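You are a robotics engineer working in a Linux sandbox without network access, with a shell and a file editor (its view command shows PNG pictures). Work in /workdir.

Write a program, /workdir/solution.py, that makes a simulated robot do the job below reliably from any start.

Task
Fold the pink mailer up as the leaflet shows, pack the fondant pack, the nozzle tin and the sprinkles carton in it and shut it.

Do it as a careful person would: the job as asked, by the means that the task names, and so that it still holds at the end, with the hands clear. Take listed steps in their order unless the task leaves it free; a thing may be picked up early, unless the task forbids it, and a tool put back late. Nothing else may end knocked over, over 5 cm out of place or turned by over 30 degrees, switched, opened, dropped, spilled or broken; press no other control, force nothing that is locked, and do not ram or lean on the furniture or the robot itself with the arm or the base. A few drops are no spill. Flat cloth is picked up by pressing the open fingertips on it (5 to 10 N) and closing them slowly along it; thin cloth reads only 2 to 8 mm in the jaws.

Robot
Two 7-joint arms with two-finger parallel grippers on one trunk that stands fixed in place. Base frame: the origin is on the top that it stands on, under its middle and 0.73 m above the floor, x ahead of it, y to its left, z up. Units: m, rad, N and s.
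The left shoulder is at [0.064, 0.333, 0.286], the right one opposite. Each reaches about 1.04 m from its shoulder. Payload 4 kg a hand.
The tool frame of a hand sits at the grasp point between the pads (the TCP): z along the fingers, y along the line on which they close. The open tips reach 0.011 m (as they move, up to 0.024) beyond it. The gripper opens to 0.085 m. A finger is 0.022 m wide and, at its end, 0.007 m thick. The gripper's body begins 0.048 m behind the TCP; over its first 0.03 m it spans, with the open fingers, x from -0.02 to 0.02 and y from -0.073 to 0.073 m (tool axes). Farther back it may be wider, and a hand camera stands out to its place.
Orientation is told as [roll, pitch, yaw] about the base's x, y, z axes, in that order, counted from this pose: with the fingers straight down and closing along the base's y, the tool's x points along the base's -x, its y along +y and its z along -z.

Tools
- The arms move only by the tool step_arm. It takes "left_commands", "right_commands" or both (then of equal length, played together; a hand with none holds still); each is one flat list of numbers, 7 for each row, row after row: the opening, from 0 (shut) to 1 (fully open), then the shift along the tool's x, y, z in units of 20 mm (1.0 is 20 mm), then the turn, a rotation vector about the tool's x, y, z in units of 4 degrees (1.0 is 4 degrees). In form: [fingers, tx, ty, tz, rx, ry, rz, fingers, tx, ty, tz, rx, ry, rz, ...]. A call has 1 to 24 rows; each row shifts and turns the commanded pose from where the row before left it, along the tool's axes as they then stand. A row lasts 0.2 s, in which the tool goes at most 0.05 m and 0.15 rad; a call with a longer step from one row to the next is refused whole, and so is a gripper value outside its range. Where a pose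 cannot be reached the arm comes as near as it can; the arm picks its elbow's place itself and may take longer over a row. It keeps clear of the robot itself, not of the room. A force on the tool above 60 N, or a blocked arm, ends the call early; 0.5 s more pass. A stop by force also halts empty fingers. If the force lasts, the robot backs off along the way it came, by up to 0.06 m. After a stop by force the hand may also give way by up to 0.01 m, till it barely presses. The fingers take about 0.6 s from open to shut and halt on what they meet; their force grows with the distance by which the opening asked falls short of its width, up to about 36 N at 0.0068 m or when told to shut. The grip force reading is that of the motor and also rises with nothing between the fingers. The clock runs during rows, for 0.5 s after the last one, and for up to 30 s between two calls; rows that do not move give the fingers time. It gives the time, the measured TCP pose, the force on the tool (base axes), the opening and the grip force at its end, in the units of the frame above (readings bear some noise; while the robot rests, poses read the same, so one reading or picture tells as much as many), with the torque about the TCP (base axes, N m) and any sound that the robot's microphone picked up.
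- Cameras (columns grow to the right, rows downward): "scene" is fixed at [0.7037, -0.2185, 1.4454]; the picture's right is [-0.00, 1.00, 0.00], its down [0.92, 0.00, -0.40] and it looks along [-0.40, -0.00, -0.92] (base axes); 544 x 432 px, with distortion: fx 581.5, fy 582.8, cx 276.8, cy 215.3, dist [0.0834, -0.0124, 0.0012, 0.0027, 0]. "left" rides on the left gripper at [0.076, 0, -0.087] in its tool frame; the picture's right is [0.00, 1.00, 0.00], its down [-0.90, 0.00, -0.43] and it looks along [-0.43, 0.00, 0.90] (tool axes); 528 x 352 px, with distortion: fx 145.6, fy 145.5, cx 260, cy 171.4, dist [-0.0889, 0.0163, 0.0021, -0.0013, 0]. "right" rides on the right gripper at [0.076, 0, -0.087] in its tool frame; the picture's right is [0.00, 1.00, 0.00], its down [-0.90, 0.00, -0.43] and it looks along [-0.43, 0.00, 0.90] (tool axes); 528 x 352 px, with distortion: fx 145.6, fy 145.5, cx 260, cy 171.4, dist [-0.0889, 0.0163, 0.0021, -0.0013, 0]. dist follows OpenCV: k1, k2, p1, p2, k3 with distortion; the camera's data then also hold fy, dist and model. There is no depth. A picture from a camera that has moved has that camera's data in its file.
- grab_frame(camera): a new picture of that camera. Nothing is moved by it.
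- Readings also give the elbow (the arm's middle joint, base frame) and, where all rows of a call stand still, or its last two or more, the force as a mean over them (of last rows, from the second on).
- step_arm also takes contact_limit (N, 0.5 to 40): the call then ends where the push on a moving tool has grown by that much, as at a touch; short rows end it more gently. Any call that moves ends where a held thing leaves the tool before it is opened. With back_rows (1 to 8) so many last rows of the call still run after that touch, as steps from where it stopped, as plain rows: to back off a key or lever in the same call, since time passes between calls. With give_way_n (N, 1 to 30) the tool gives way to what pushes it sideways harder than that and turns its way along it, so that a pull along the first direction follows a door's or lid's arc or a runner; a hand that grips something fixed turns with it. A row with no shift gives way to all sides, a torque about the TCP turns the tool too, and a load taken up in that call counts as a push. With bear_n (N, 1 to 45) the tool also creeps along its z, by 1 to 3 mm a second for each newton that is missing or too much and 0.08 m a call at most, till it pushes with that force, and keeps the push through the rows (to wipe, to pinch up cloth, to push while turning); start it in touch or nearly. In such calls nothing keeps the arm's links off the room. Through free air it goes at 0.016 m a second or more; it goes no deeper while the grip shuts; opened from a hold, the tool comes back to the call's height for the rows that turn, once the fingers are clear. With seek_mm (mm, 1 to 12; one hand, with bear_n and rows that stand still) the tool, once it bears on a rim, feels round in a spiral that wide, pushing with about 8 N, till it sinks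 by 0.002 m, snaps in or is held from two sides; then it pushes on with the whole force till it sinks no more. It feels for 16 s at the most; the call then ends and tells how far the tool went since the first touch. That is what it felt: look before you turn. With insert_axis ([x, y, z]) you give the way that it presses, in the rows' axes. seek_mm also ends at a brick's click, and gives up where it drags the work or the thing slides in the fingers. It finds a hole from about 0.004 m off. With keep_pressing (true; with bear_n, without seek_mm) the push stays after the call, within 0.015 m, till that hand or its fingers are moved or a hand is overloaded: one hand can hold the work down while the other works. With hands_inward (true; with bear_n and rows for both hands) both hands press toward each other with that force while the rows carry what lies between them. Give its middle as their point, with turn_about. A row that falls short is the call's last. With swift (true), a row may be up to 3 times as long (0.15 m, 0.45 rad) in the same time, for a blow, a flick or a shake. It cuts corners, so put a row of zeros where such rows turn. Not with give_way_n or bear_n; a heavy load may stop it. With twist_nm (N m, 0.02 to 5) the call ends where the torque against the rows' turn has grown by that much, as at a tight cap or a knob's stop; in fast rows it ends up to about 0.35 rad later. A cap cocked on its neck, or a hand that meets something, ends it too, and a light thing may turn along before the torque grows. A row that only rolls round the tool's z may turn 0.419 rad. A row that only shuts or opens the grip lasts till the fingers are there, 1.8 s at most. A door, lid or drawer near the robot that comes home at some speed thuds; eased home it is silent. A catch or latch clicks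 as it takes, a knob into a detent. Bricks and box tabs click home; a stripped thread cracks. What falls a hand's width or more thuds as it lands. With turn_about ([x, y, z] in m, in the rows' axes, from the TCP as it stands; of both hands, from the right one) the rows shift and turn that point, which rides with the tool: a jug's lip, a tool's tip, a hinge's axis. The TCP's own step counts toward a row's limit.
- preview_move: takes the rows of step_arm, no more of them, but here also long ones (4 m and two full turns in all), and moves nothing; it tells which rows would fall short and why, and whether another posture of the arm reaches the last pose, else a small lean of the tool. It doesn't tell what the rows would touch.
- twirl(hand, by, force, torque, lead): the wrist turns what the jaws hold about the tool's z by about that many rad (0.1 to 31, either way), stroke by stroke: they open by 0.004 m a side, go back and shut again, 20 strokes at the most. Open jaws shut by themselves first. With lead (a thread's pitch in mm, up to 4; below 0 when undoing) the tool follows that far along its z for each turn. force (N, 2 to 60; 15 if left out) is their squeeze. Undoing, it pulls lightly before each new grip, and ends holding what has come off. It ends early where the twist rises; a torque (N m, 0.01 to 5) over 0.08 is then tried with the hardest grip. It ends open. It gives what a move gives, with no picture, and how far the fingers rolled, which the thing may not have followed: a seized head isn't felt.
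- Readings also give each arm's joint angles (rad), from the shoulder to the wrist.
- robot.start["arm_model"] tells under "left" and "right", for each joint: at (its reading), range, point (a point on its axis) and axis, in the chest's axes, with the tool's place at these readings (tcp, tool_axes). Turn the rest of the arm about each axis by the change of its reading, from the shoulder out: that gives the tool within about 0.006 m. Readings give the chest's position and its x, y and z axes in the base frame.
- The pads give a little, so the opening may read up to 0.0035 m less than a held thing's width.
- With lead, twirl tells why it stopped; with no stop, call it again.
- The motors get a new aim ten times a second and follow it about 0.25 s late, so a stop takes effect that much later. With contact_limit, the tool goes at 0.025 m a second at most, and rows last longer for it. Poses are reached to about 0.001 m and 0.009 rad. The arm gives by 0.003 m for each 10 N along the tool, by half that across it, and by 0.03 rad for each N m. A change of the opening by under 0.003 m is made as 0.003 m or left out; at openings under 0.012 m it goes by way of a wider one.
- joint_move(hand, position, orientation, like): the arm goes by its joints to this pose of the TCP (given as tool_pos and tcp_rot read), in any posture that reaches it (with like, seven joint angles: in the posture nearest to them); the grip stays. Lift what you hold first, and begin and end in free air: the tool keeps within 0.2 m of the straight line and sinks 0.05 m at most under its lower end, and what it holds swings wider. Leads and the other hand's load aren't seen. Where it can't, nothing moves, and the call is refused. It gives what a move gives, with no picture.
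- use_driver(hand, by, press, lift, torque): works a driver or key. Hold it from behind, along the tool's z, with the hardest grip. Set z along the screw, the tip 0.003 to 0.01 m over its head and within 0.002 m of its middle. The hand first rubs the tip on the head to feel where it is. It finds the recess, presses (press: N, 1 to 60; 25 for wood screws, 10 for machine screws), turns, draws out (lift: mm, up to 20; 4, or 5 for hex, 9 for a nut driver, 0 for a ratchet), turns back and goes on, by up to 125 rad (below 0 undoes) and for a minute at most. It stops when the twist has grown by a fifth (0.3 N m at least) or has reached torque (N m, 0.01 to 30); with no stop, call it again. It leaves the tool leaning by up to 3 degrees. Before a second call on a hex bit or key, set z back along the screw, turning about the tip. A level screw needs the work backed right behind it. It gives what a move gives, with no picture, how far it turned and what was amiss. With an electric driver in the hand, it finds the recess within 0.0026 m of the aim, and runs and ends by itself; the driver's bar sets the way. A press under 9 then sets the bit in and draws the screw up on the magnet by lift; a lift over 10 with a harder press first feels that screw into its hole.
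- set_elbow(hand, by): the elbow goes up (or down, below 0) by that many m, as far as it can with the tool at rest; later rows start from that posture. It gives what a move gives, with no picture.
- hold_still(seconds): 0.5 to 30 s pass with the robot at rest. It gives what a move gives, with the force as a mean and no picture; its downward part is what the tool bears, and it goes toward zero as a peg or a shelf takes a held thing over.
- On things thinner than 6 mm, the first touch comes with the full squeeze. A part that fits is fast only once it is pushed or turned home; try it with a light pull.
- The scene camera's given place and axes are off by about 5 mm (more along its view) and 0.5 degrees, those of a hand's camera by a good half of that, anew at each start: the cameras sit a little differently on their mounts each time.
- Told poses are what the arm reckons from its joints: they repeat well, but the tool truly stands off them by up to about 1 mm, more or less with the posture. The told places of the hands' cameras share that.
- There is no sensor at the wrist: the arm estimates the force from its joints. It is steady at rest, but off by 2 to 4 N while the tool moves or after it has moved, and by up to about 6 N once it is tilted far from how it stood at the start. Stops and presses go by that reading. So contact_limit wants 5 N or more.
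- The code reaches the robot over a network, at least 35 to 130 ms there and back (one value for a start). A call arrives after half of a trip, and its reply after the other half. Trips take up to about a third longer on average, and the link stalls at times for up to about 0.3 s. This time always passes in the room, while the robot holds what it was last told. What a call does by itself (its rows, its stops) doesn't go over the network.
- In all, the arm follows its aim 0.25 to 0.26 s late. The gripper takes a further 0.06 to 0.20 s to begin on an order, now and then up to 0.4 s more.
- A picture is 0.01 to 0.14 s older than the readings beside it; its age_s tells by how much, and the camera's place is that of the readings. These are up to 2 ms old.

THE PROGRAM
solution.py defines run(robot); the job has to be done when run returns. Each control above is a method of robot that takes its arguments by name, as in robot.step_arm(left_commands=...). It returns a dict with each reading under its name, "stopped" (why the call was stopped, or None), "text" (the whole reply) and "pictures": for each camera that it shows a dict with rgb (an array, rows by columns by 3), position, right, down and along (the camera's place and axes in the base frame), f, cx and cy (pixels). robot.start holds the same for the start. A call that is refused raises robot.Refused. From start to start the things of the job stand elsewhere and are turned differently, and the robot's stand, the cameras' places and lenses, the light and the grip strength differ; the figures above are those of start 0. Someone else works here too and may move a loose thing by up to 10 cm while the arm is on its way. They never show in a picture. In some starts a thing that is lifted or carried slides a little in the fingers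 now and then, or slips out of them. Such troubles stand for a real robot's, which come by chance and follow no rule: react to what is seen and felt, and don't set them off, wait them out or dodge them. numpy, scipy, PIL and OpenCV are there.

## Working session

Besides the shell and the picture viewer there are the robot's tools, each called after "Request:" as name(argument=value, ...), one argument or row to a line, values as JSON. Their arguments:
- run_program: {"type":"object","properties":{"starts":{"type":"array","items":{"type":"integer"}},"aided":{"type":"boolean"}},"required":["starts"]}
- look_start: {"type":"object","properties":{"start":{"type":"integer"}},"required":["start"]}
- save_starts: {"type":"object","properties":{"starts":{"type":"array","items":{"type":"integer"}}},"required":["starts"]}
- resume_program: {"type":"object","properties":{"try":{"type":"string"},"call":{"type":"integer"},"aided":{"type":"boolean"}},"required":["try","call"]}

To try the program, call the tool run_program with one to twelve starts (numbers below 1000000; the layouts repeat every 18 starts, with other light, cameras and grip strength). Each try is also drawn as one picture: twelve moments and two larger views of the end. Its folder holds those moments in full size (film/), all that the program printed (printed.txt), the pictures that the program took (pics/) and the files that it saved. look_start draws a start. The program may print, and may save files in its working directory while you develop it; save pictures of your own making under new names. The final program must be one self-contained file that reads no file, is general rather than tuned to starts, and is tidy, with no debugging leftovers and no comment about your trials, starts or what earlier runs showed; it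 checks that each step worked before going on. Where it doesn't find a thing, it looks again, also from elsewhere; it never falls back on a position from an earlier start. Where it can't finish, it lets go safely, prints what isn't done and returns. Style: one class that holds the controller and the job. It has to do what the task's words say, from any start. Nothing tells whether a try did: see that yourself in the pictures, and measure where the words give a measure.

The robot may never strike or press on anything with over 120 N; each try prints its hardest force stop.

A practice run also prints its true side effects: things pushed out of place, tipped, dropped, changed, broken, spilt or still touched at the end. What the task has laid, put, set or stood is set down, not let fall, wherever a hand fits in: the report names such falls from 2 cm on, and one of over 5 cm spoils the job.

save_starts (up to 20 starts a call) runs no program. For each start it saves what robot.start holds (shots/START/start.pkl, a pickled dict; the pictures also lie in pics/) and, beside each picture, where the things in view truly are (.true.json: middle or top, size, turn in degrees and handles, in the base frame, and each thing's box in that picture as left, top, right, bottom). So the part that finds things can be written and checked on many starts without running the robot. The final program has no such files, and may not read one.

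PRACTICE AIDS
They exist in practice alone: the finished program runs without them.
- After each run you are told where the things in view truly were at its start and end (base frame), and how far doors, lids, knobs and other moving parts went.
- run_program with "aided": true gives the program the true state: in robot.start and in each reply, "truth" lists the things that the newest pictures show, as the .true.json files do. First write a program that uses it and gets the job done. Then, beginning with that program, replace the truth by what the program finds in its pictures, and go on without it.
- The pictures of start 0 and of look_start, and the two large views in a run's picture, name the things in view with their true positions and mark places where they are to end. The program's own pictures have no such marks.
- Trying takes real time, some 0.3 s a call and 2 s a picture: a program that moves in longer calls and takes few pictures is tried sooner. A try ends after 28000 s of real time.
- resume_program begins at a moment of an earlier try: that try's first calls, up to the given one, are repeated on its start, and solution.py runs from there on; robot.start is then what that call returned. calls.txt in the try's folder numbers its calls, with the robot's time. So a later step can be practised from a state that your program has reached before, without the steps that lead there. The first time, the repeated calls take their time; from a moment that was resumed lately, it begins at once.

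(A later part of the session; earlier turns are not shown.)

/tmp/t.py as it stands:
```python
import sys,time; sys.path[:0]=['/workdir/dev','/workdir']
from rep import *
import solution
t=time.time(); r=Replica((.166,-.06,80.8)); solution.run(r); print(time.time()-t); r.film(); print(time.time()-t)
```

```bash
cd /workdir; cat dev/lib.py dev/st.py dev/e14.py; cat dev/t.py
```

```text
import re, time
import numpy as np
from scipy.spatial.transform import Rotation as Rot
np.set_printoptions(precision=3, suppress=True, linewidth=200)
R0 = np.diag([-1., 1., -1.])
HANDS = ('left', 'right')
SIDE = {'left': 1, 'right': -1}
OTHER = {'left': 'right', 'right': 'left'}
rad = np.radians
def unit(v):
    v = np.asarray(v, float); return v / np.linalg.norm(v)
def tf(p=(0, 0, 0), R=np.eye(3)):
    T = np.eye(4); T[:3, :3] = R; T[:3, 3] = p; return T
def turn(axis, deg, about=(0, 0, 0)):
    R = Rot.from_rotvec(unit(axis) * rad(deg)).as_matrix(); a = np.asarray(about, float)
    return tf(a - R @ a, R)
def tip_z(gap): return .024 - .057 + np.sqrt(.057 ** 2 - (gap / 2 - .0057) ** 2)
def aim(point, cam, lean=(0, 0), gap=0., x=0., y=0.):
    """point in mm; cam = direction of the camera in degrees; lean = degrees toward the frame's x and y; gap, x, y in mm."""
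    z = -unit([np.tan(rad(lean[0])), np.tan(rad(lean[1])), 1])
    ey = unit(np.cross(z, [np.cos(rad(cam)), np.sin(rad(cam)), 0]))
    R = np.column_stack([np.cross(ey, z), ey, z])
    return tf(np.array(point) / 1000 - R @ [x / 1000, y / 1000, tip_z(gap / 1000)], R)
class Dev:
    def __init__(s, robot):
        s.r = robot; s.last = {}; s.T = {}; s.fresh = set(); s.take(robot.start)
        s.cmd = {h: s.pose(h) for h in HANDS}
        s.gap = {h: min(85., s.last[h + '_opening'] * 1000) for h in HANDS}
        s.B = np.eye(4)
    def take(s, rep):
        s.last.update(rep); tr = rep.get('truth')
        if tr:
            s.fresh = {t['name'] for t in tr}
            for t in tr: s.T[t['name']] = t
        return rep
    def pose(s, h): return tf(s.last[h + '_tool_pos'], Rot.from_euler('xyz', s.last[h + '_tcp_rot']).as_matrix() @ R0)
    def force(s, h): return s.B[:3, :3].T @ s.last[h + '_ft_force']
    def here(s, h): return np.linalg.inv(s.B) @ s.cmd[h]
    def play(s, v=200, w=37, world=False, **kw):
        """left/right: list of poses or (pose, gap) in the box frame. v mm/s, w deg/s."""
        ways = {h: kw.pop(h) for h in HANDS if h in kw}
        ways = {h: (k if isinstance(k, list) else [k]) for h, k in ways.items()}
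        marks = {h: [(s.cmd[h], s.gap[h])] for h in ways}
        for i in range(max(map(len, ways.values()))):
            goal = {}; n = 1
            for h, k in ways.items():
                g = k[i] if i < len(k) else None; A, gap = marks[h][-1]
                if isinstance(g, tuple): g, gap = g
                goal[h] = (A if g is None else g if world else s.B @ g, gap)
                D = np.linalg.inv(A) @ goal[h][0]
                n = max(n, int(np.ceil(max(np.linalg.norm(D[:3, 3]) * 5000 / v, np.degrees(Rot.from_matrix(D[:3, :3]).magnitude()) * 5 / w) - 1e-6)))
            for h in ways:
                A = marks[h][-1][0]; G, gap = goal[h]; rv = Rot.from_matrix(A[:3, :3].T @ G[:3, :3]).as_rotvec()
                marks[h] += [(tf(A[:3, 3] + (G[:3, 3] - A[:3, 3]) * t, A[:3, :3] @ Rot.from_rotvec(rv * t).as_matrix()), gap) for t in np.arange(1, n + 1) / n]
        return s.send({h: m[1:] for h, m in marks.items()}, **kw)
    def send(s, marks, **kw):
        while marks[next(iter(marks))]:
            rows = {}
            for h, m in marks.items():
                A = s.cmd[h]; rows[h + '_commands'] = []
                for G, gap in m[:24]:
                    D = np.linalg.inv(A) @ G; A = G
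                    rows[h + '_commands'] += [float(x) for x in (gap / 85, *(D[:3, 3] / .02), *(Rot.from_matrix(D[:3, :3]).as_rotvec() / rad(4)))]
            rep = s.take(s.r.step_arm(**rows, **kw)); ex = extra(rep)
            if ex: print('   ~', ex)
            if rep['stopped']:
                for h in marks: s.cmd[h] = s.pose(h)
                if 'held thing' not in rep['stopped']: return False
                k = int(re.search(r'row (\d+)', rep['stopped']).group(1)) - 1
                for h in marks: s.gap[h] = marks[h][k][1]
                if not s.play(world=True, **{h: m[k][0] for h, m in marks.items()}): return False
                marks = {h: m[k + 1:] for h, m in marks.items()}; continue
            for h, m in marks.items(): s.cmd[h], s.gap[h] = m[:24][-1]
            marks = {h: m[24:] for h, m in marks.items()}
        return True
    def swing(s, h, T, n=6):
        """Poses from the hand's place to T (box frame) that roll the wrist the way its last joint allows."""
        def split(A):
            lean = np.cross([0, 0, -1], A[:3, 2]); lean *= np.arccos(np.clip(-A[2, 2], -1, 1)) / max(np.linalg.norm(lean), 1e-9)
            x = Rot.from_rotvec(-lean).apply(A[:3, 0]); wrist = A[:3, 3] - .309 * A[:3, 2]
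            return lean, np.arctan2(x[1], x[0]), np.arctan2(wrist[1] - SIDE[h] * .33, wrist[0] - .06)
        A, G = s.cmd[h], s.B @ T; (l0, c0, a0), (l1, c1, a1) = split(A), split(G)
        now = -SIDE[h] * s.last[h + '_joint angles'][6] - (a1 - a0)
        roll = (now + c1 - c0 + np.pi) % (2 * np.pi) - np.pi - now
        return [np.linalg.inv(s.B) @ tf(A[:3, 3] + (G[:3, 3] - A[:3, 3]) * t, Rot.from_rotvec(l0 + (l1 - l0) * t).as_matrix() @ Rot.from_euler('z', c0 + roll * t).as_matrix() @ np.diag([1, -1, -1])) for t in np.arange(1, n + 1) / n]
    def travel(s, **goals): return s.play(w=42, v=240, **{h: s.swing(h, T) for h, T in goals.items()})
    def jump(s, h, T, cam=None):
        p, R = T[:3, 3], T[:3, :3]; k = -SIDE[h]
        wr = p - .309 * R[:, 2]; az = np.arctan2(wr[1] + k * .33, wr[0] - .06)
        q7 = (np.arctan2(R[1, 0], R[0, 0]) - az + np.pi) % (2 * np.pi) - np.pi
        like = [k * az, .3, 0, 1.7, 0, 1.1, k * q7]
        rep = s.take(s.r.joint_move(hand=h, position=[float(x) for x in p], orientation=[float(x) for x in Rot.from_matrix(R @ R0).as_euler('xyz')], like=[float(x) for x in like]))
        s.cmd[h] = T
        if rep['stopped']: print('STOP', rep['stopped']); s.cmd[h] = s.pose(h)
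    def grip(s, **gaps):
        for h, g in gaps.items(): s.gap[h] = g
        rep = s.take(s.r.step_arm(**{h + '_commands': [g / 85, 0, 0, 0, 0, 0, 0] for h, g in gaps.items()}))
        if extra(rep): print('   ~', extra(rep))
    def wait(s, t): s.take(s.r.hold_still(seconds=t))
    def snap(s, cam): return s.take(s.r.grab_frame(camera=cam))['pictures'][cam]
    def shift(s, h, d): return tf(np.array(d) / 1000) @ s.here(h)
    def press(s, h, n):
        for i in range(5):
            f = s.force(h)[2]
            if f > n - 5: break
            s.play(**{h: s.shift(h, (0, 0, -min(3, (n - f) / 5)))})
    def locate(s, cam='scene'):
        if cam: s.snap(cam)
        m = s.T['pink mailer']; a = rad(m['yaw'])
        for n, k, o in (('front wall', -1, 0), ('back wall', 1, 0), ('left outer wall', 1, -1), ('right outer wall', -1, -1)):
            if 'pink mailer ' + n in s.fresh:
                x = k * np.array(s.T['pink mailer ' + n]['axis']); a = np.arctan2(x[1], x[0]) + o * np.pi / 2; break
        s.B = tf([*m['centre'][:2], 0]) @ turn([0, 0, 1], np.degrees(a))
        print('  box', m['centre'], round(np.degrees(a), 1), 'tilt', m.get('tilt'), 'fresh' if 'pink mailer' in s.fresh else 'OLD')
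    def st(s, tag=''):
        o = []
        for h in HANDS:
            e = (np.linalg.inv(s.B) @ s.pose(h))[:3, 3] - s.here(h)[:3, 3]
            o.append(f"{h[0]} err{np.round(e*1000,1)} F{np.round(s.force(h),0)} o{s.last[h+'_opening']*1000:.1f}")
        print(f"{tag} t{s.last['time']:.0f}", *o)
    def ang(s, tag='', *cams):
        A = {}
        for cam in cams or ['scene']:
            s.snap(cam); A.update({''.join(w[0] for w in n[12:].split()) if n[12:] != 'lid' else 'lid': s.T[n]['now'] for n in sorted(s.fresh) if 'now' in s.T[n]})
        m = s.T['pink mailer']
        print('  >>', tag, m['centre'], m['yaw'], m.get('tilt'), ' '.join(f'{k}={v:g}' for k, v in A.items()))
def extra(rep):
    return [l for l in rep['text'].split('\n') if not l.startswith(('left_', 'right_', 'chest', 'time', 'left joints', 'right joints', 'stops so far'))]
def polar(h, r, a, off=0.):
    """(outward distance, height) of a point r along a flap that is folded by a degrees, off mm outside its middle plane."""
    a = rad(a); return h + r * np.cos(a) + off * np.sin(a), 1.5 + r * np.sin(a) - off * np.cos(a)
def front(d, k=1, top=150):
    H, P = ('left', 'right') if k * d.B[1, 0] > 0 else ('right', 'left')
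    hold = lambda z: aim((k * 55, 20, z), 90, gap=68)
    tip = lambda u, v, z: aim((k * u, v, z), 90, (0, 2), x=11)
    d.grip(**{H: 68, P: 0})
    d.play(**{H: [hold(90), hold(8)], P: [tip(-25, -121, 90), tip(-25, -121, 8)]})
    d.play(**{H: hold(-6), P: tip(-25, -121, -2)}, v=40); d.press(H, 28); d.st('hold')
    def edge(a): return tip(-25, -polar(56.5, 50.5, a)[0], 57.5 * np.sin(rad(a)) - a * .1)
    d.play(**{P: tip(-25, -107, -2)}, v=40); d.st('push')
    d.play(**{P: [edge(a) for a in (0, 4, 8, 14, 20, 26, 32, 38, 44)]}); d.ang('44', P)
    def face(a):
        v, z = polar(56.5, 45, a, 1.5); return tip(np.interp(a, (50, 110), (-25, -75)), -v, z)
    d.play(**{P: [tip(-25, -103, 30)] + [face(a) for a in range(60, top + 1, 10)]}); d.st('top'); d.ang('top', P); d.wait(5)
    d.play(**{P: [face(a) for a in range(top - 15, top - 90, -15)]}); d.play(**{P: d.shift(P, (0, -10, 60)), H: hold(90)}); d.ang('rest', P)
    return H, P
def run(robot):
    d = Dev(robot); d.locate('left')
    d.play(left=d.shift('left', (30, 0, 80)))
    d.travel(left=aim((80, -30, 130), 90), right=aim((-130, -130, 200), 90)); print([d.last[h+'_joint angles'] for h in HANDS])
    H, P = front(d); d.locate(P)
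    d.play(left=aim((250, -50, 200), 90)); d.grip(right=50)
    G = aim((-30, -56.5, 28), 0)
    d.travel(right=tf((0, 0, .05)) @ G); d.play(right=G); d.grip(right=0); d.st('pinch'); d.ang('pinched', 'right')
    d.play(right=tf((0, 0, .04)) @ turn([1, 0, 0], 35, (0, -.0565, 0)) @ G, v=50); d.st('up'); d.ang('up', 'scene', 'left')
    d.play(right=G, v=50); d.st('down'); d.ang('down')
import sys,time; sys.path[:0]=['/workdir/dev','/workdir']
from rep import *
import solution
kw=eval('dict('+(sys.argv[1] if len(sys.argv)>1 else '')+')'); f=kw.pop('film',{}); views=kw.pop('views',None); every=kw.pop('every',0)
r=Replica(**kw); r.every=every
if views: r.views=views
solution.run(r); r.film(**f)
```

```bash
cd /workdir; cat dev/rep.py
```

```text
"""Offline replica with the robot's API (truth only)."""
import numpy as np, mujoco, cv2, pickle
from scipy.spatial.transform import Rotation as Rot
R0 = np.diag([-1., 1., -1.])
def prism(pts, o):
    return ' '.join(f'{(x-o[0])/1000} {(y-o[1])/1000} {z}' for x, y in pts for z in (-.0015, .0015))
def rect(u0, u1, v0, v1): return [(u0, v0), (u1, v0), (u1, v1), (u0, v1)]
PARTS = [('front wall', None, (0, -56.5), (-1, 0, 0), 200, rect(-100, 100, -114, -57.5)), ('back wall', None, (0, 56.5), (1, 0, 0), 200, rect(-100, 100, 57.5, 114.3)),
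         ('lid', 'back wall', (0, 114.3), (1, 0, 0), 184, rect(-92, 92, 114.3, 224)), ('tuck flap', 'lid', (0, 224), (1, 0, 0), 180, [(-90, 224), (90, 224), (90, 255), (75, 275), (-75, 275), (-90, 255)])]
for s, n in ((1, 'right'), (-1, 'left')):
    m = lambda P, k=1: [(s * u, k * v) for u, v in P]
    ear = [(100, 59.5), (150, 60), (150, 96), (126, 110), (100, 113)]
    PARTS += [(n + ' front ear', 'front wall', (s * 100, -86), (0, -s, 0), 54, m(ear, -1)), (n + ' back ear', 'back wall', (s * 100, 86), (0, -s, 0), 54, m(ear)),
              (n + ' outer wall', None, (s * 103, 0), (0, -s, 0), 113, m(rect(103, 161.3, -57, 57))), (n + ' wall top', n + ' outer wall', (s * 161.3, 0), (0, -s, 0), 108, m(rect(161.3, 168.2, -54, 54))),
              (n + ' inner wall', n + ' wall top', (s * 168.2, 0), (0, -s, 0), 108, m([(168.2, -54), (223, -51), (223, 51), (168.2, 54)])),
              (n + ' lid wing', 'lid', (s * 92, 168), (0, -s, 0), 103, m([(92, 116), (105, 119), (118, 130), (131, 146), (139, 165), (139, 199), (92, 218)]))]
ITEMS = {'fondant pack': (.075, .042, .024, '.5 .3 .7 1'), 'nozzle tin': (.07, .04, .022, '.2 .7 .7 1'), 'sprinkles carton': (.072, .038, .025, '.9 .8 .1 1')}
def build(mu, muf, kind):
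    assets = ''
    def body(parent, po):
        nonlocal assets; x = ''
        for n, p, o, ax, L, pts in PARTS:
            if p != parent: continue
            P = np.array(pts)
            if len(pts) == 4 and len(set(P[:, 1])) == 2:
                c = (P.mean(0) - o) / 1000; h = np.ptp(P, axis=0) / 2000; g = f'type="box" pos="{c[0]} {c[1]} 0" size="{h[0]} {h[1]} .0015"'
            else: assets += f'<mesh name="{n}" vertex="{prism(pts, o)}"/>'; g = f'type="mesh" mesh="{n}"'
            x += f'<body name="{n}" pos="{(o[0]-po[0])/1000} {(o[1]-po[1])/1000} 0"><joint name="{n}" axis="{ax[0]} {ax[1]} 0" stiffness="{1.27*L/1000}" damping="{.02*L/1000}" armature="{1e-4*L/1000}"/><geom class="card" name="{n}" {g}/>{body(n, o)}</body>'
        return x
    card = body(None, (0, 0)); hands = act = eq = ex = ''
    for h in ('left', 'right'):
        k = 2 if h == 'left' else 4; G = f'contype="{k}" conaffinity="{7-k}" friction="{muf}" rgba=".3 .3 .3 1" density="300"'
        f = ''
        for s in (1, -1):
            f += f'''<body pos="0 {s*.0132} -.0775" gravcomp="1"><joint name="{h}a{s}" axis="{s} 0 0" damping=".5" armature=".005"/><geom name="{h} link{s}" type="box" pos="0 {s*.0185} .022" size=".0195 .004 .028" euler="{-s*.699} 0 0" {G}/>
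              <body pos="0 {s*.037} .044" gravcomp="1"><joint name="{h}b{s}" axis="{s} 0 0" armature=".002"/><geom name="{h} pad{s}" type="box" pos="0 {s*(.0462-.0502)} .02575" size=".011 .0036 .01875" {G} solref=".004 1"/>
              <geom name="{h} follower{s}" type="box" pos="0 {s*.007} -.001" size=".0135 .015 .007" euler="{-s*.3} 0 0" {G}/>
              <body pos="0 {s*.018} -.0065" gravcomp="1"><joint name="{h}c{s}" axis="{s} 0 0" armature=".001"/><geom name="{h} coupler{s}" type="box" pos="0 {-s*.003} -.0236" size=".011 .0055 .029" euler="{-s*.128} 0 0" {G}/></body></body></body>'''
            eq += f'<joint joint1="{h}b{s}" joint2="{h}a{s}" polycoef="0 -1 0 0 0" solref=".004 1" solimp=".99 .999 .001"/><joint joint1="{h}c{s}" joint2="{h}a{s}" polycoef="0 1.02 0 0 0" solref=".004 1"/>'
        eq += f'<joint joint1="{h}a-1" joint2="{h}a1" solref=".004 1" solimp=".99 .999 .001"/>'
        J = ''.join(f'<joint name="{h}{i}" type="{"slide" if i<3 else "hinge"}" axis="{" ".join("1" if j==i%3 else "0" for j in range(3))}" damping="{(2000,2000,3300,33,33,33)[i]*.1}" armature="{1 if i<3 else .02}"/>' for i in range(6))
        act += ''.join(f'<position joint="{h}{i}" kp="{(2000,2000,3300,33,33,33)[i]}"/>' for i in range(6)) + f'<position joint="{h}a1" kp="33" forcerange="-4 4"/>'
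        hands += f'''<body name="{h}" gravcomp="1">{J}<body name="{h}tool" euler="0 3.14159265 0" gravcomp="1">
          <geom name="{h} palm" type="box" pos="0 0 -.074" size=".0195 .036 .026" {G}/><geom name="{h} body" type="cylinder" pos="0 0 -.16" size=".039 .06" {G}/>
          <geom name="{h} wrist" type="capsule" pos="0 0 -.27" size=".05 .045" {G}/><geom name="{h} box" type="box" pos="-.042 0 -.102" size=".012 .02 .018" {G}/>
          <geom name="{h} camera" type="box" pos=".08 0 -.099" size=".016 .017 .014" euler="0 -.44 0" {G}/><geom name="{h} stalk" type="box" pos=".05 0 -.112" size=".02 .006 .008" {G}/>
          <geom name="{h} module" type="box" pos=".06 0 -.157" size=".025 .046 .018" {G}/>{f}</body></body>'''
    items = ''.join(f'<body name="{n}" pos="{i*.1} -.6 .02"><freejoint name="{n}"/><geom name="{n}" type="box" size="{a/2} {b/2} {c/2}" mass=".06" rgba="{col}" friction="{mu}" conaffinity="7"/></body>' for i, (n, (a, b, c, col)) in enumerate(ITEMS.items()))
    x0, x1 = (-.35, .36) if kind == 'A' else (-.06, .655)
    room = '<geom name="sill" type="box" pos=".57 0 .383" size=".103 1 .028" conaffinity="6" contype="0" rgba=".9 .9 .9 0"/>' if kind == 'B' else ''
    return f'''<mujoco><compiler angle="radian"/><option timestep=".002" integrator="implicitfast" cone="elliptic" impratio="10"/>
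    <default><geom solref=".004 1" solimp=".95 .99 .001"/><default class="card"><geom density="170" friction="{mu}" rgba=".9 .55 .65 1" conaffinity="7"/></default></default><asset>{assets}</asset>
    <worldbody><geom name="table" type="box" pos="{(x0+x1)/2} 0 -.015" size="{(x1-x0)/2} .8 .015" friction="{mu}" rgba=".8 .8 .8 1" conaffinity="7"/>{room}
    <geom name="lbase" type="cylinder" pos=".06 .33 .17" size=".05 .17" contype="0" conaffinity="6" rgba="1 1 1 1"/><geom name="rbase" type="cylinder" pos=".06 -.33 .17" size=".05 .17" contype="0" conaffinity="6" rgba="1 1 1 1"/>
    <geom name="foot" type="cylinder" pos=".02 0 .04" size=".047 .035" contype="0" conaffinity="6"/><geom name="bracket" type="box" pos=".03 0 .1" size=".06 .025 .02" contype="0" conaffinity="6"/><geom name="post" type="cylinder" pos=".02 0 .3" size=".025 .2" contype="0" conaffinity="6"/>
    <body name="floor"><freejoint name="floor"/><geom class="card" name="floor" type="box" size=".103 .0565 .0015"/>{card}</body>{items}{hands}</worldbody><equality>{eq}</equality><actuator>{act}</actuator></mujoco>'''
def link(gap): return .699 - np.arcsin((gap / 2 - .0056) / .0575)
class Replica:
    class Refused(Exception): pass
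    def __init__(s, pose=(.3, 0, 90), mu=.35, muf=.6, kind='A', items=None, err=(0, 0, 0), k=1.):
        s.m = m = mujoco.MjModel.from_xml_string(build(mu, muf, kind)); s.d = d = mujoco.MjData(m); s.kind = kind; s.err = np.array(err, float)
        q = lambda a: Rot.from_euler('z', a, degrees=True).as_quat()[[3, 0, 1, 2]]
        d.joint('floor').qpos[:] = [pose[0], pose[1], .0015, *q(pose[2])]
        for n, p in (items or {}).items(): d.joint(n).qpos[:] = [p[0], p[1], ITEMS[n][2] / 2, *q(p[2])]
        s.J = np.array([m.joint(p[0]).id for p in PARTS]); s.Q = m.jnt_qposadr[s.J]; s.names = [p[0] for p in PARTS]; m.jnt_stiffness[s.J] *= k
        s.cmd = {}; s.gap = {}; s.latched = set(); s.seen = {}; s.frames = []; s.views = [(-60, 25, .55), (180, 10, .55)]; s.top = {}; s.warn = set()
        for h, y in (('left', .3), ('right', -.3)):
            s.cmd[h] = (np.array([.4, y, .27]), Rot.from_euler('z', np.pi).as_matrix() @ R0); s.gap[h] = .085
        s.eul = {h: np.array([0, 0, np.pi * (1 if h == 'left' else -1)]) for h in s.cmd}; s.snapto('left'); s.snapto('right'); s.sim(.3); s.start = s.reply(truth=True)
    def save(s): return pickle.dumps(dict(q=s.d.qpos.copy(), v=s.d.qvel.copy(), c=s.d.ctrl.copy(), t=s.d.time, sp=s.m.qpos_spring.copy(), k=s.m.jnt_stiffness.copy(), o={k: getattr(s, k) for k in ('cmd', 'gap', 'latched', 'eul')}))
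    def load(s, b):
        b = pickle.loads(b); s.d.qpos[:] = b['q']; s.d.qvel[:] = b['v']; s.d.ctrl[:] = b['c']; s.d.time = b['t']; s.m.qpos_spring[:] = b['sp']; s.m.jnt_stiffness[:] = b['k']; s.__dict__.update(b['o'])
        mujoco.mj_forward(s.m, s.d); s.start = s.reply(truth=True)
    def preset(s, **angles):
        for n, a in angles.items():
            i = s.Q[s.names.index(n)]; s.d.qpos[i] = s.m.qpos_spring[i] = np.radians(a)
    def target(s, h, p, R):
        e = Rot.from_matrix(R @ R0).as_euler('XYZ'); e[2] += np.round((s.eul[h][2] - e[2]) / 2 / np.pi) * 2 * np.pi; s.eul[h] = e
        return np.r_[p, e]
    def snapto(s, h):
        t = s.target(h, *s.cmd[h]); o = 0 if h == 'left' else 7; s.d.ctrl[o:o + 6] = t
        for i in range(6): s.d.joint(f'{h}{i}').qpos[0] = t[i]
    def sim(s, T, goal=None):
        m, d = s.m, s.d; n = round(T / .02); c0 = d.ctrl.copy(); goal = c0 if goal is None else goal; gg = np.array([link(s.gap['left']), link(s.gap['right'])])
        for i in range(n):
            g = d.ctrl[[6, 13]]; d.ctrl[:] = c0 + (goal - c0) * (i + 1) / n; d.ctrl[[6, 13]] = g + np.clip(gg + .06 * (np.array([s.gap['left'], s.gap['right']]) == 0) - g, -.027, .027)
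            mujoco.mj_step(m, d, 10)
            a = d.qpos[s.Q]; sp = m.qpos_spring[s.Q]; t = .627 * (a - .122); m.qpos_spring[s.Q] = sp + np.maximum(0, t - sp) * .02 / 1.2
            for nme, x in zip(s.names, a): s.top[nme] = max(s.top.get(nme, -9), x)
            for sd, k in (('left', -1), ('right', 1)):
                if sd not in s.latched:
                    b = d.body(sd + ' inner wall'); f = d.body('floor'); tip = f.xmat.reshape(3, 3).T @ (b.xpos + b.xmat.reshape(3, 3) @ [k * .0565, 0, 0] - f.xpos)
                    if abs(k * tip[0] - .0961) < .002 and tip[2] < .004:
                        s.latched.add(sd); s.sound.append('click')
                        for p in (' outer wall', ' wall top', ' inner wall'): j = s.J[s.names.index(sd + p)]; m.jnt_stiffness[j] = 5; m.qpos_spring[m.jnt_qposadr[j]] = np.pi / 2
            if i % 2 == 1:
                f6 = np.zeros(6)
                for j in range(d.ncon):
                    g1, g2 = d.contact.geom[j]; k = (m.geom_contype[g1] | m.geom_contype[g2])
                    if k & 6:
                        mujoco.mj_contactForce(m, d, j, f6); key = tuple(sorted((m.geom(g1).name, m.geom(g2).name))); s.seen[key] = max(s.seen.get(key, 0), f6[0])
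    sound = []
    def pose(s, h): b = s.d.body(h + 'tool'); return b.xpos.copy(), b.xmat.reshape(3, 3).copy()
    def force(s, h): o = 0 if h == 'left' else 7; return -s.d.actuator_force[o:o + 3] + 0
    def truth(s):
        d = s.d; f = d.body('floor'); R = f.xmat.reshape(3, 3); E = Rot.from_euler('z', s.err[2], degrees=True).as_matrix(); o = np.r_[s.err[:2] / 1000, 0]
        T = [dict(name='pink mailer', centre=list(np.round(f.xpos + o, 4).tolist()), yaw=round(float(np.degrees(np.arctan2(R[1, 0], R[0, 0])) + s.err[2]), 1), tilt=round(float(np.degrees(np.arccos(min(1, R[2, 2])))), 1))]
        T += [dict(name='pink mailer ' + n, now=round(float(np.degrees(d.qpos[q])), 1), axis=list(E @ d.joint(n).xaxis)) for n, q in zip(s.names, s.Q)]
        for n in ITEMS: b = d.body(n); T.append(dict(name=n, centre=np.round(b.xpos, 4).tolist(), yaw=float(np.degrees(np.arctan2(b.xmat[3], b.xmat[0]))), tilt=float(np.degrees(np.arccos(min(1, b.xmat[8]))))))
        return T
    def reply(s, truth=False, stopped=None):
        r = dict(time=s.d.time, stopped=stopped, text='time' + ''.join('\n' + x for x in s.sound), pictures={}); s.sound = []
        for h in s.cmd:
            p, R = s.pose(h); r[h + '_tool_pos'] = list(p); r[h + '_tcp_rot'] = list(Rot.from_matrix(R @ R0).as_euler('xyz')); r[h + '_ft_force'] = list(s.force(h))
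            r[h + '_joint angles'] = [0] * 6 + [s.q7(h)]
            r[h + '_opening'] = max(0., 2 * (.0056 + .0575 * np.sin(.699 - s.d.joint(h + 'a1').qpos[0])))
        if truth: r['truth'] = s.truth()
        return r
    def q7(s, h):
        p, R = s.cmd[h]; k = 1 if h == 'left' else -1; w = p - .309 * R[:, 2]
        return -k * (-s.eul[h][2] * -1 + s.q0[h] - np.arctan2(w[1] - k * .33, w[0] - .06))
    q0 = {'left': -np.pi, 'right': np.pi}
    def check(s, h):
        if abs(s.q7(h)) > 2.95: s.warn.add(h + ' q7 limit')
        p, R = s.cmd[h]; k = 1 if h == 'left' else -1; w = p - .309 * R[:, 2]; v = w - [.06, k * .33, .286]; D = np.linalg.norm(v)
        if D < .252: s.warn.add(f'{h} wrist near shoulder {D:.2f} at {p.round(2)}'[:30])
        if w[0] > .4: s.warn.add(f'{h} wrist x {w[0]:.2f}')
    def step_arm(s, left_commands=None, right_commands=None, contact_limit=None, **kw):
        C = {h: np.array(c).reshape(-1, 7) for h, c in (('left', left_commands), ('right', right_commands)) if c is not None}
        f0 = {h: s.force(h) for h in C}
        for i in range(len(next(iter(C.values())))):
            goal = s.d.ctrl.copy(); T = .2
            for h, c in C.items():
                p, R = s.cmd[h]; r = c[i]
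                if np.linalg.norm(r[1:4]) > 2.5001 or np.linalg.norm(r[4:]) * np.radians(4) > (.4191 if abs(r[4]) + abs(r[5]) < 1e-6 else .1501): raise s.Refused('row too long')
                if not r[1:].any() and abs(r[0] * .085 - s.gap[h]) > .001: T = .8
                s.cmd[h] = (p + R @ r[1:4] * .02, R @ Rot.from_rotvec(r[4:] * np.radians(4)).as_matrix()); s.gap[h] = r[0] * .085
                o = 0 if h == 'left' else 7; goal[o:o + 6] = s.target(h, *s.cmd[h]); s.check(h)
            s.sim(T, goal)
            if s.every and s.d.time - s.lastshot > s.every: s.shot()
        s.sim(.5)
        for h in s.cmd:
            if np.linalg.norm(s.force(h)) > 60: s.warn.add(h + ' over 60 N')
        return s.reply()
    every = 0; lastshot = -9
    def hold_still(s, seconds): s.sim(seconds); return s.reply()
    def joint_move(s, hand, position, orientation, like=None):
        s.cmd[hand] = (np.array(position), Rot.from_euler('xyz', orientation).as_matrix() @ R0); s.snapto(hand); s.check(hand); s.sim(.5); return s.reply()
    def grab_frame(s, camera):
        print('      contacts:', ', '.join(f'{a}/{b} {f:.0f}' for (a, b), f in s.seen.items() if f > .2 and not ('pad' in a + b and ('table' in a + b or 'floor' in a + b))).replace('left', 'L').replace('right', 'R'), sorted(s.warn) or '')
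        s.seen = {}; s.warn = set()
        if not s.every: s.shot()
        return dict(truth=s.truth(), pictures={camera: None}, stopped=None, text='')
    def shot(s):
        s.lastshot = s.d.time
        if s.views: s.frames.append((s.d.time, s.d.qpos.copy()))
    def render(s, az, el, size, at=(0, .02, .07), W=300, H=240):
        m, d = s.m, s.d; f = d.body('floor'); yaw = np.arctan2(f.xmat[3], f.xmat[0]); c = f.xpos * [1, 1, 0] + Rot.from_euler('z', yaw).apply(at)
        a, e = np.radians(az) + yaw, np.radians(el); back = np.array([np.cos(a) * np.cos(e), np.sin(a) * np.cos(e), np.sin(e)]); rt = np.array([-np.sin(a), np.cos(a), 0]); up = np.cross(back, rt)
        X, Y = np.meshgrid((np.arange(W) - W / 2) / W * size, (H / 2 - np.arange(H)) / W * size); V = (X[..., None] * rt + Y[..., None] * up - 2 * back).reshape(-1, 3)
        ids = np.zeros(W * H, np.int32); dist = np.zeros(W * H); N = np.zeros(W * H * 3); al = m.geom_rgba[:, 3].copy()
        for n in ('lbase', 'rbase', 'post', 'foot', 'bracket'): m.geom(n).rgba[3] = 0
        mujoco.mj_multiRay(m, d, c + 2 * back, V.ravel(), None, 1, -1, ids, dist, N, W * H, 10); m.geom_rgba[:, 3] = al
        sh = .55 + .45 * np.abs(N.reshape(-1, 3) @ (back * .5 + up * .7 + rt * .5)); im = (m.geom_rgba[ids, 2::-1] * sh[:, None] * 255); im[ids < 0] = 255
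        im = im.reshape(H, W, 3); I = ids.reshape(H, W); im[1:][I[1:] != I[:-1]] *= .5; im[:, 1:][I[:, 1:] != I[:, :-1]] *= .5
        return np.ascontiguousarray(im.clip(0, 255).astype(np.uint8))
    def film(s, fn='/workdir/v/r.png', cols=6, most=12, **kw):
        T = []; F = s.frames[-most:] if not s.every else [s.frames[i] for i in np.unique(np.linspace(0, len(s.frames) - 1, most).astype(int))]
        q = s.d.qpos.copy()
        for t, qq in F:
            s.d.qpos[:] = qq; mujoco.mj_forward(s.m, s.d); T.append(np.vstack([s.render(*v, **kw) for v in s.views])); cv2.putText(T[-1], f'{t:.1f}', (3, 14), 0, .5, (0, 0, 255))
        s.d.qpos[:] = q
        while len(T) % cols and len(T) > cols: T.append(T[0] * 0)
        cv2.imwrite(fn, np.vstack([np.hstack(T[i:i + cols]) for i in range(0, len(T), cols)]))
```

```bash
cd /workdir; ls runs/019_start8 runs/019_start8/* | head -50; cat runs/019_start8/printed.txt; cat dev/cam.py; cat dev/mont.py
```

```text
runs/019_start8/calls.txt
runs/019_start8/film.png
runs/019_start8/printed.txt
runs/019_start8/solution.py

runs/019_start8:
calls.txt
film
film.png
pics
printed.txt
solution.py

runs/019_start8/film:
00_0s.png
01_20s.png
02_26s.png
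03_39s.png
04_51s.png
05_64s.png
06_72s.png
07_84s.png
08_96s.png
09_108s.png
10_112s.png
11_114s.png

runs/019_start8/pics:
049_left.json
049_left.png
050_left.json
050_left.png
065_right.json
065_right.png
068_right.json
068_right.png
075_right.json
075_right.png
076_right.json
076_right.png
084_right.json
084_right.png
086_scene.json
086_scene.png
087_left.json
087_left.png
089_scene.json
089_scene.png
  box [0.241, -0.096, 0.002] 84.2 tilt 0 fresh
[[0.284, 0.74, -1.171, 1.829, 0.763, 1.11, 1.508], [-0.119, 0.14, -0.459, 2.025, 0.07, 0.991, 2.674]]
hold t84 l err[-2.1  0.3 13.3] F[ 1.  1. 25.] o71.7 r err[ 0.5 -0.2  2. ] F[-2.  2.  9.] o0.0
push t85 l err[-2.   0.4 13.2] F[ 1.  2. 25.] o71.7 r err[ 0.3 -7.2  2.2] F[ -3. -11.   4.] o0.0
  >> 44 [0.238, -0.097, 0.002] 83.0 0 bw=0 fw=0 lfe=0.7 low=0.1 lid=-0 rbe=0.8 rfe=0.7 riw=-0 rlw=0.2 row=0.1 rwt=-0
top t90 l err[-1.8  1.6 13.1] F[ 2.  3. 23.] o71.7 r err[ 0.4  0.3 -1.8] F[-1.  0. -1.] o0.0
  >> top [0.238, -0.097, 0.002] 83.0 0 bw=0 fw=0 lbe=0.6 lfe=0.7 liw=-0 low=0.1 lwt=0 rbe=0.8 rfe=0.7 row=0.1 rwt=-0
   ~ ['stopped in row 2 (left hand): the held thing left the tool; the commanded pose is now the measured one']
  >> rest [0.238, -0.097, 0.002] 83.0 0 bw=0 fw=0 lfe=0.7 low=0.1 lid=-0 rbe=0.8 rfe=0.7 riw=-0 rlw=0.2 row=0.1 rwt=-0
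  box [0.238, -0.097, 0.002] 82.5 tilt 0 fresh
pinch t110 l err[-0.2  0.1 -0.2] F[-2. -1. -1.] o69.4 r err[ 0.  -0.3  0.5] F[-1.  1. -0.] o0.0
  >> pinched [0.238, -0.097, 0.002] 83.0 0 bw=0 fw=0 lbe=0.6 lfe=0.7 liw=-0 low=0.1 lwt=0 rbe=0.8 rfe=0.7 row=0.1 rwt=-0
up t111 l err[-0.2  0.  -0.1] F[-2. -1. -1.] o69.4 r err[-0.3 -0.5  0.6] F[-1. -0. -1.] o0.0
  >> up [0.238, -0.097, 0.002] 83.0 0 bw=0 fw=0 lbe=0.6 lfe=0.7 liw=-0 low=0.1 lwt=0 rfe=0.7 riw=-0 row=0.1 rwt=-0
down t114 l err[-0.2  0.1 -0.2] F[-2. -1. -1.] o69.4 r err[-0.3  0.4  0.5] F[ 0. -1. -0.] o0.0
  >> down [0.238, -0.097, 0.002] 83.0 0 bw=0 fw=0 lbe=0.6 lfe=0.7 liw=-0 low=0.1 lwt=0 rbe=0.8 rfe=0.7 row=0.1 rwt=-0
import json, numpy as np, cv2
class Cam:
    def __init__(s, d):
        s.p=np.array(d['position'],float); R=np.array([d['right'],d['down'],d['along']],float)
        U,_,V=np.linalg.svd(R); s.R=U@V
        s.K=np.array([[d['f'],0,d['cx']],[0,d.get('fy',d['f']),d['cy']],[0,0,1.]]); s.d=np.array(d.get('dist',[0]*5),float)
    def proj(s,P):
        Q=(np.asarray(P,float)-s.p)@s.R.T; z=Q[...,2]; x=Q[...,0]/z; y=Q[...,1]/z; r=x*x+y*y; k1,k2,p1,p2,k3=s.d
        g=1+r*(k1+r*(k2+r*k3)); u=x*g+2*p1*x*y+p2*(r+2*x*x); v=y*g+p1*(r+2*y*y)+2*p2*x*y
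        o=np.stack([s.K[0,0]*u+s.K[0,2],s.K[1,1]*v+s.K[1,2]],-1); o[(z<=0)|(r>(9 if s.K[0,0]<200 else 1))]=-1e4
        return o
    def ray(s,px):
        q=cv2.undistortPointsIter(np.array(px,float).reshape(-1,1,2),s.K,s.d,None,None,(3,50,1e-9)).reshape(-1,2)
        return np.c_[q,np.ones(len(q))]@s.R
    def hit(s,px,axis=2,val=0.):
        r=s.ray(px); return s.p+r*((val-s.p[axis])/r[:,axis])[:,None]
def load(base): return Cam(json.load(open(base+'.json'))), cv2.imread(base+'.png')
def ortho(cam,im,x0,x1,y0,y1,res,z=0.):
    X,Y=np.meshgrid(np.arange(x1,x0,-res),np.arange(y1,y0,-res),indexing='ij')
    m=cam.proj(np.stack([X,Y,np.full_like(X,z)],-1)).astype(np.float32)
    return cv2.remap(im,m[...,0],m[...,1],cv2.INTER_LINEAR)
import sys
from PIL import Image, ImageDraw
# usage: mont.py out cols scale files...
out,cols,sc=sys.argv[1],int(sys.argv[2]),float(sys.argv[3]); fs=sys.argv[4:]
ims=[Image.open(f).convert('RGB') for f in fs]
w=int(max(i.width for i in ims)*sc); h=int(max(i.height for i in ims)*sc)
W=Image.new('RGB',(w*cols,h*((len(ims)+cols-1)//cols)))
for j,i in enumerate(ims):
    i=i.resize((int(i.width*sc),int(i.height*sc)),Image.LANCZOS); ImageDraw.Draw(i).text((3,3),fs[j].split('/')[-1],fill=(255,255,0))
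    W.paste(i,((j%cols)*w,(j//cols)*h))
W.save(out)
```

View /workdir/start0/pics/000_scene.png

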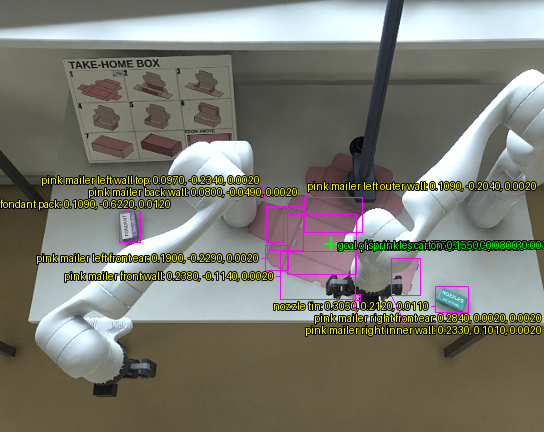

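```bash
cd /workdir; ls v | head -80; ls shots/5/pics; cat shots/5/pics/000_scene.true.json | head -c 5000
```

```text
all0.png
all1.png
all2.png
blank.png
leaf.png
m.png
m2.png
r.png
000_left.json
000_left.png
000_left.true.json
000_right.json
000_right.png
000_right.true.json
000_scene.json
000_scene.png
000_scene.true.json
{"time_s": 0.0, "things": [{"name": "pink mailer", "centre": [0.169, 0.113, 0.002], "size": [0.206, 0.113, 0.003], "yaw": -80.0, "tilt": 0, "foot_top_z": [0.0, 0.003], "box": [294, 213, 311, 245]}, {"name": "fondant pack", "centre": [0.0, 0.55, 0.012], "size": [0.075, 0.042, 0.024], "yaw": -140.0, "tilt": 0, "foot_top_z": [0.0, 0.024], "box": [291, 317, 321, 337]}, {"name": "pink mailer inside", "top": [0.173, 0.113, 0.003], "size": [0.162, 0.086], "yaw": -80.0}, {"name": "nozzle tin", "centre": [0.107, -0.192, 0.011], "size": [0.07, 0.04, 0.022], "yaw": 125.0, "tilt": 0, "foot_top_z": [0.0, 0.022], "box": [363, 180, 378, 193]}, {"name": "sprinkles carton", "centre": [0.282, -0.186, 0.013], "size": [0.072, 0.038, 0.025], "yaw": 33.0, "tilt": 0, "foot_top_z": [0.0, 0.025], "box": [325, 170, 337, 180]}, {"name": "pink mailer right lid wing", "centre": [0.357, 0.031, 0.002], "handles": [[0.372, 0.014, 0.002]], "moves": "turns", "axis": [-0.98, -0.18, 0.0], "pivot": [0.35, 0.052, 0.002], "now": 0.0, "shut_open": [90.0, 0.0], "box": [268, 194, 295, 206]}, {"name": "leaflet", "centre": [0.482, 0.548, 0.133], "size": [0.42, 0.193, 0.265], "yaw": -92.0, "tilt": 0, "foot_top_z": [0.0, 0.265], "box": [82, 162, 230, 329]}, {"name": "pink mailer right back ear", "centre": [0.274, 0.005, 0.002], "handles": [[0.273, -0.015, 0.002]], "moves": "turns", "axis": [-0.98, -0.18, 0.0], "pivot": [0.271, 0.03, 0.002], "now": 0.0, "shut_open": [90.0, 0.0], "box": [296, 199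, 305, 206]}, {"name": "pink mailer lid", "centre": [0.336, 0.143, 0.002], "moves": "turns", "axis": [0.18, -0.98, 0.0], "pivot": [0.282, 0.133, 0.002], "now": -0.0, "shut_open": [90.0, 0.0], "box": [247, 201, 295, 236]}, {"name": "pink mailer tuck flap", "centre": [0.415, 0.157, 0.002], "handles": [[0.432, 0.16, 0.002]], "moves": "turns", "axis": [0.18, -0.98, 0.0], "pivot": [0.389, 0.152, 0.002], "now": -0.0, "shut_open": [90.0, 0.0], "box": [236, 199, 265, 229]}, {"name": "pink mailer back wall", "centre": [0.253, 0.128, 0.002], "moves": "turns", "axis": [0.18, -0.98, 0.0], "pivot": [0.224, 0.123, 0.002], "now": -0.0, "shut_open": [90.0, 0.0], "box": [277, 205, 308, 241]}, {"name": "pink mailer right outer wall", "centre": [0.192, -0.018, 0.002], "moves": "turns", "axis": [-0.98, -0.18, 0.0], "pivot": [0.187, 0.011, 0.002], "now": -0.0, "shut_open": [90.0, 0.0]}, {"name": "pink mailer right wall top", "centre": [0.198, -0.05, 0.002], "moves": "turns", "axis": [-0.98, -0.18, 0.0], "pivot": [0.197, -0.046, 0.002], "now": 0.0, "shut_open": [90.0, 0.0]}, {"name": "pink mailer right inner wall", "centre": [0.204, -0.081, 0.002], "handles": [[0.207, -0.101, 0.002]], "moves": "turns", "axis": [-0.98, -0.18, 0.0], "pivot": [0.198, -0.053, 0.002], "now": 0.0, "shut_open": [90.0, 0.0], "box": [345, 194, 349, 203]}, {"name": "pink mailer left lid wing", "centre": [0.316, 0.254, 0.002], "handles": [[0.325, 0.276, 0.002]], "moves": "turns", "axis": [0.98, 0.18, 0.0], "pivot": [0.318, 0.233, 0.002], "now": 0.0, "shut_open": [90.0, 0.0], "box": [248, 230, 278, 242]}, {"name": "pink mailer left back ear", "centre": [0.23, 0.25, 0.002], "handles": [[0.222, 0.269, 0.002]], "moves": "turns", "axis": [0.98, 0.18, 0.0], "pivot": [0.236, 0.226, 0.002], "now": 0.0, "shut_open": [90.0, 0.0],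 "box": [276, 238, 293, 251]}]}
```

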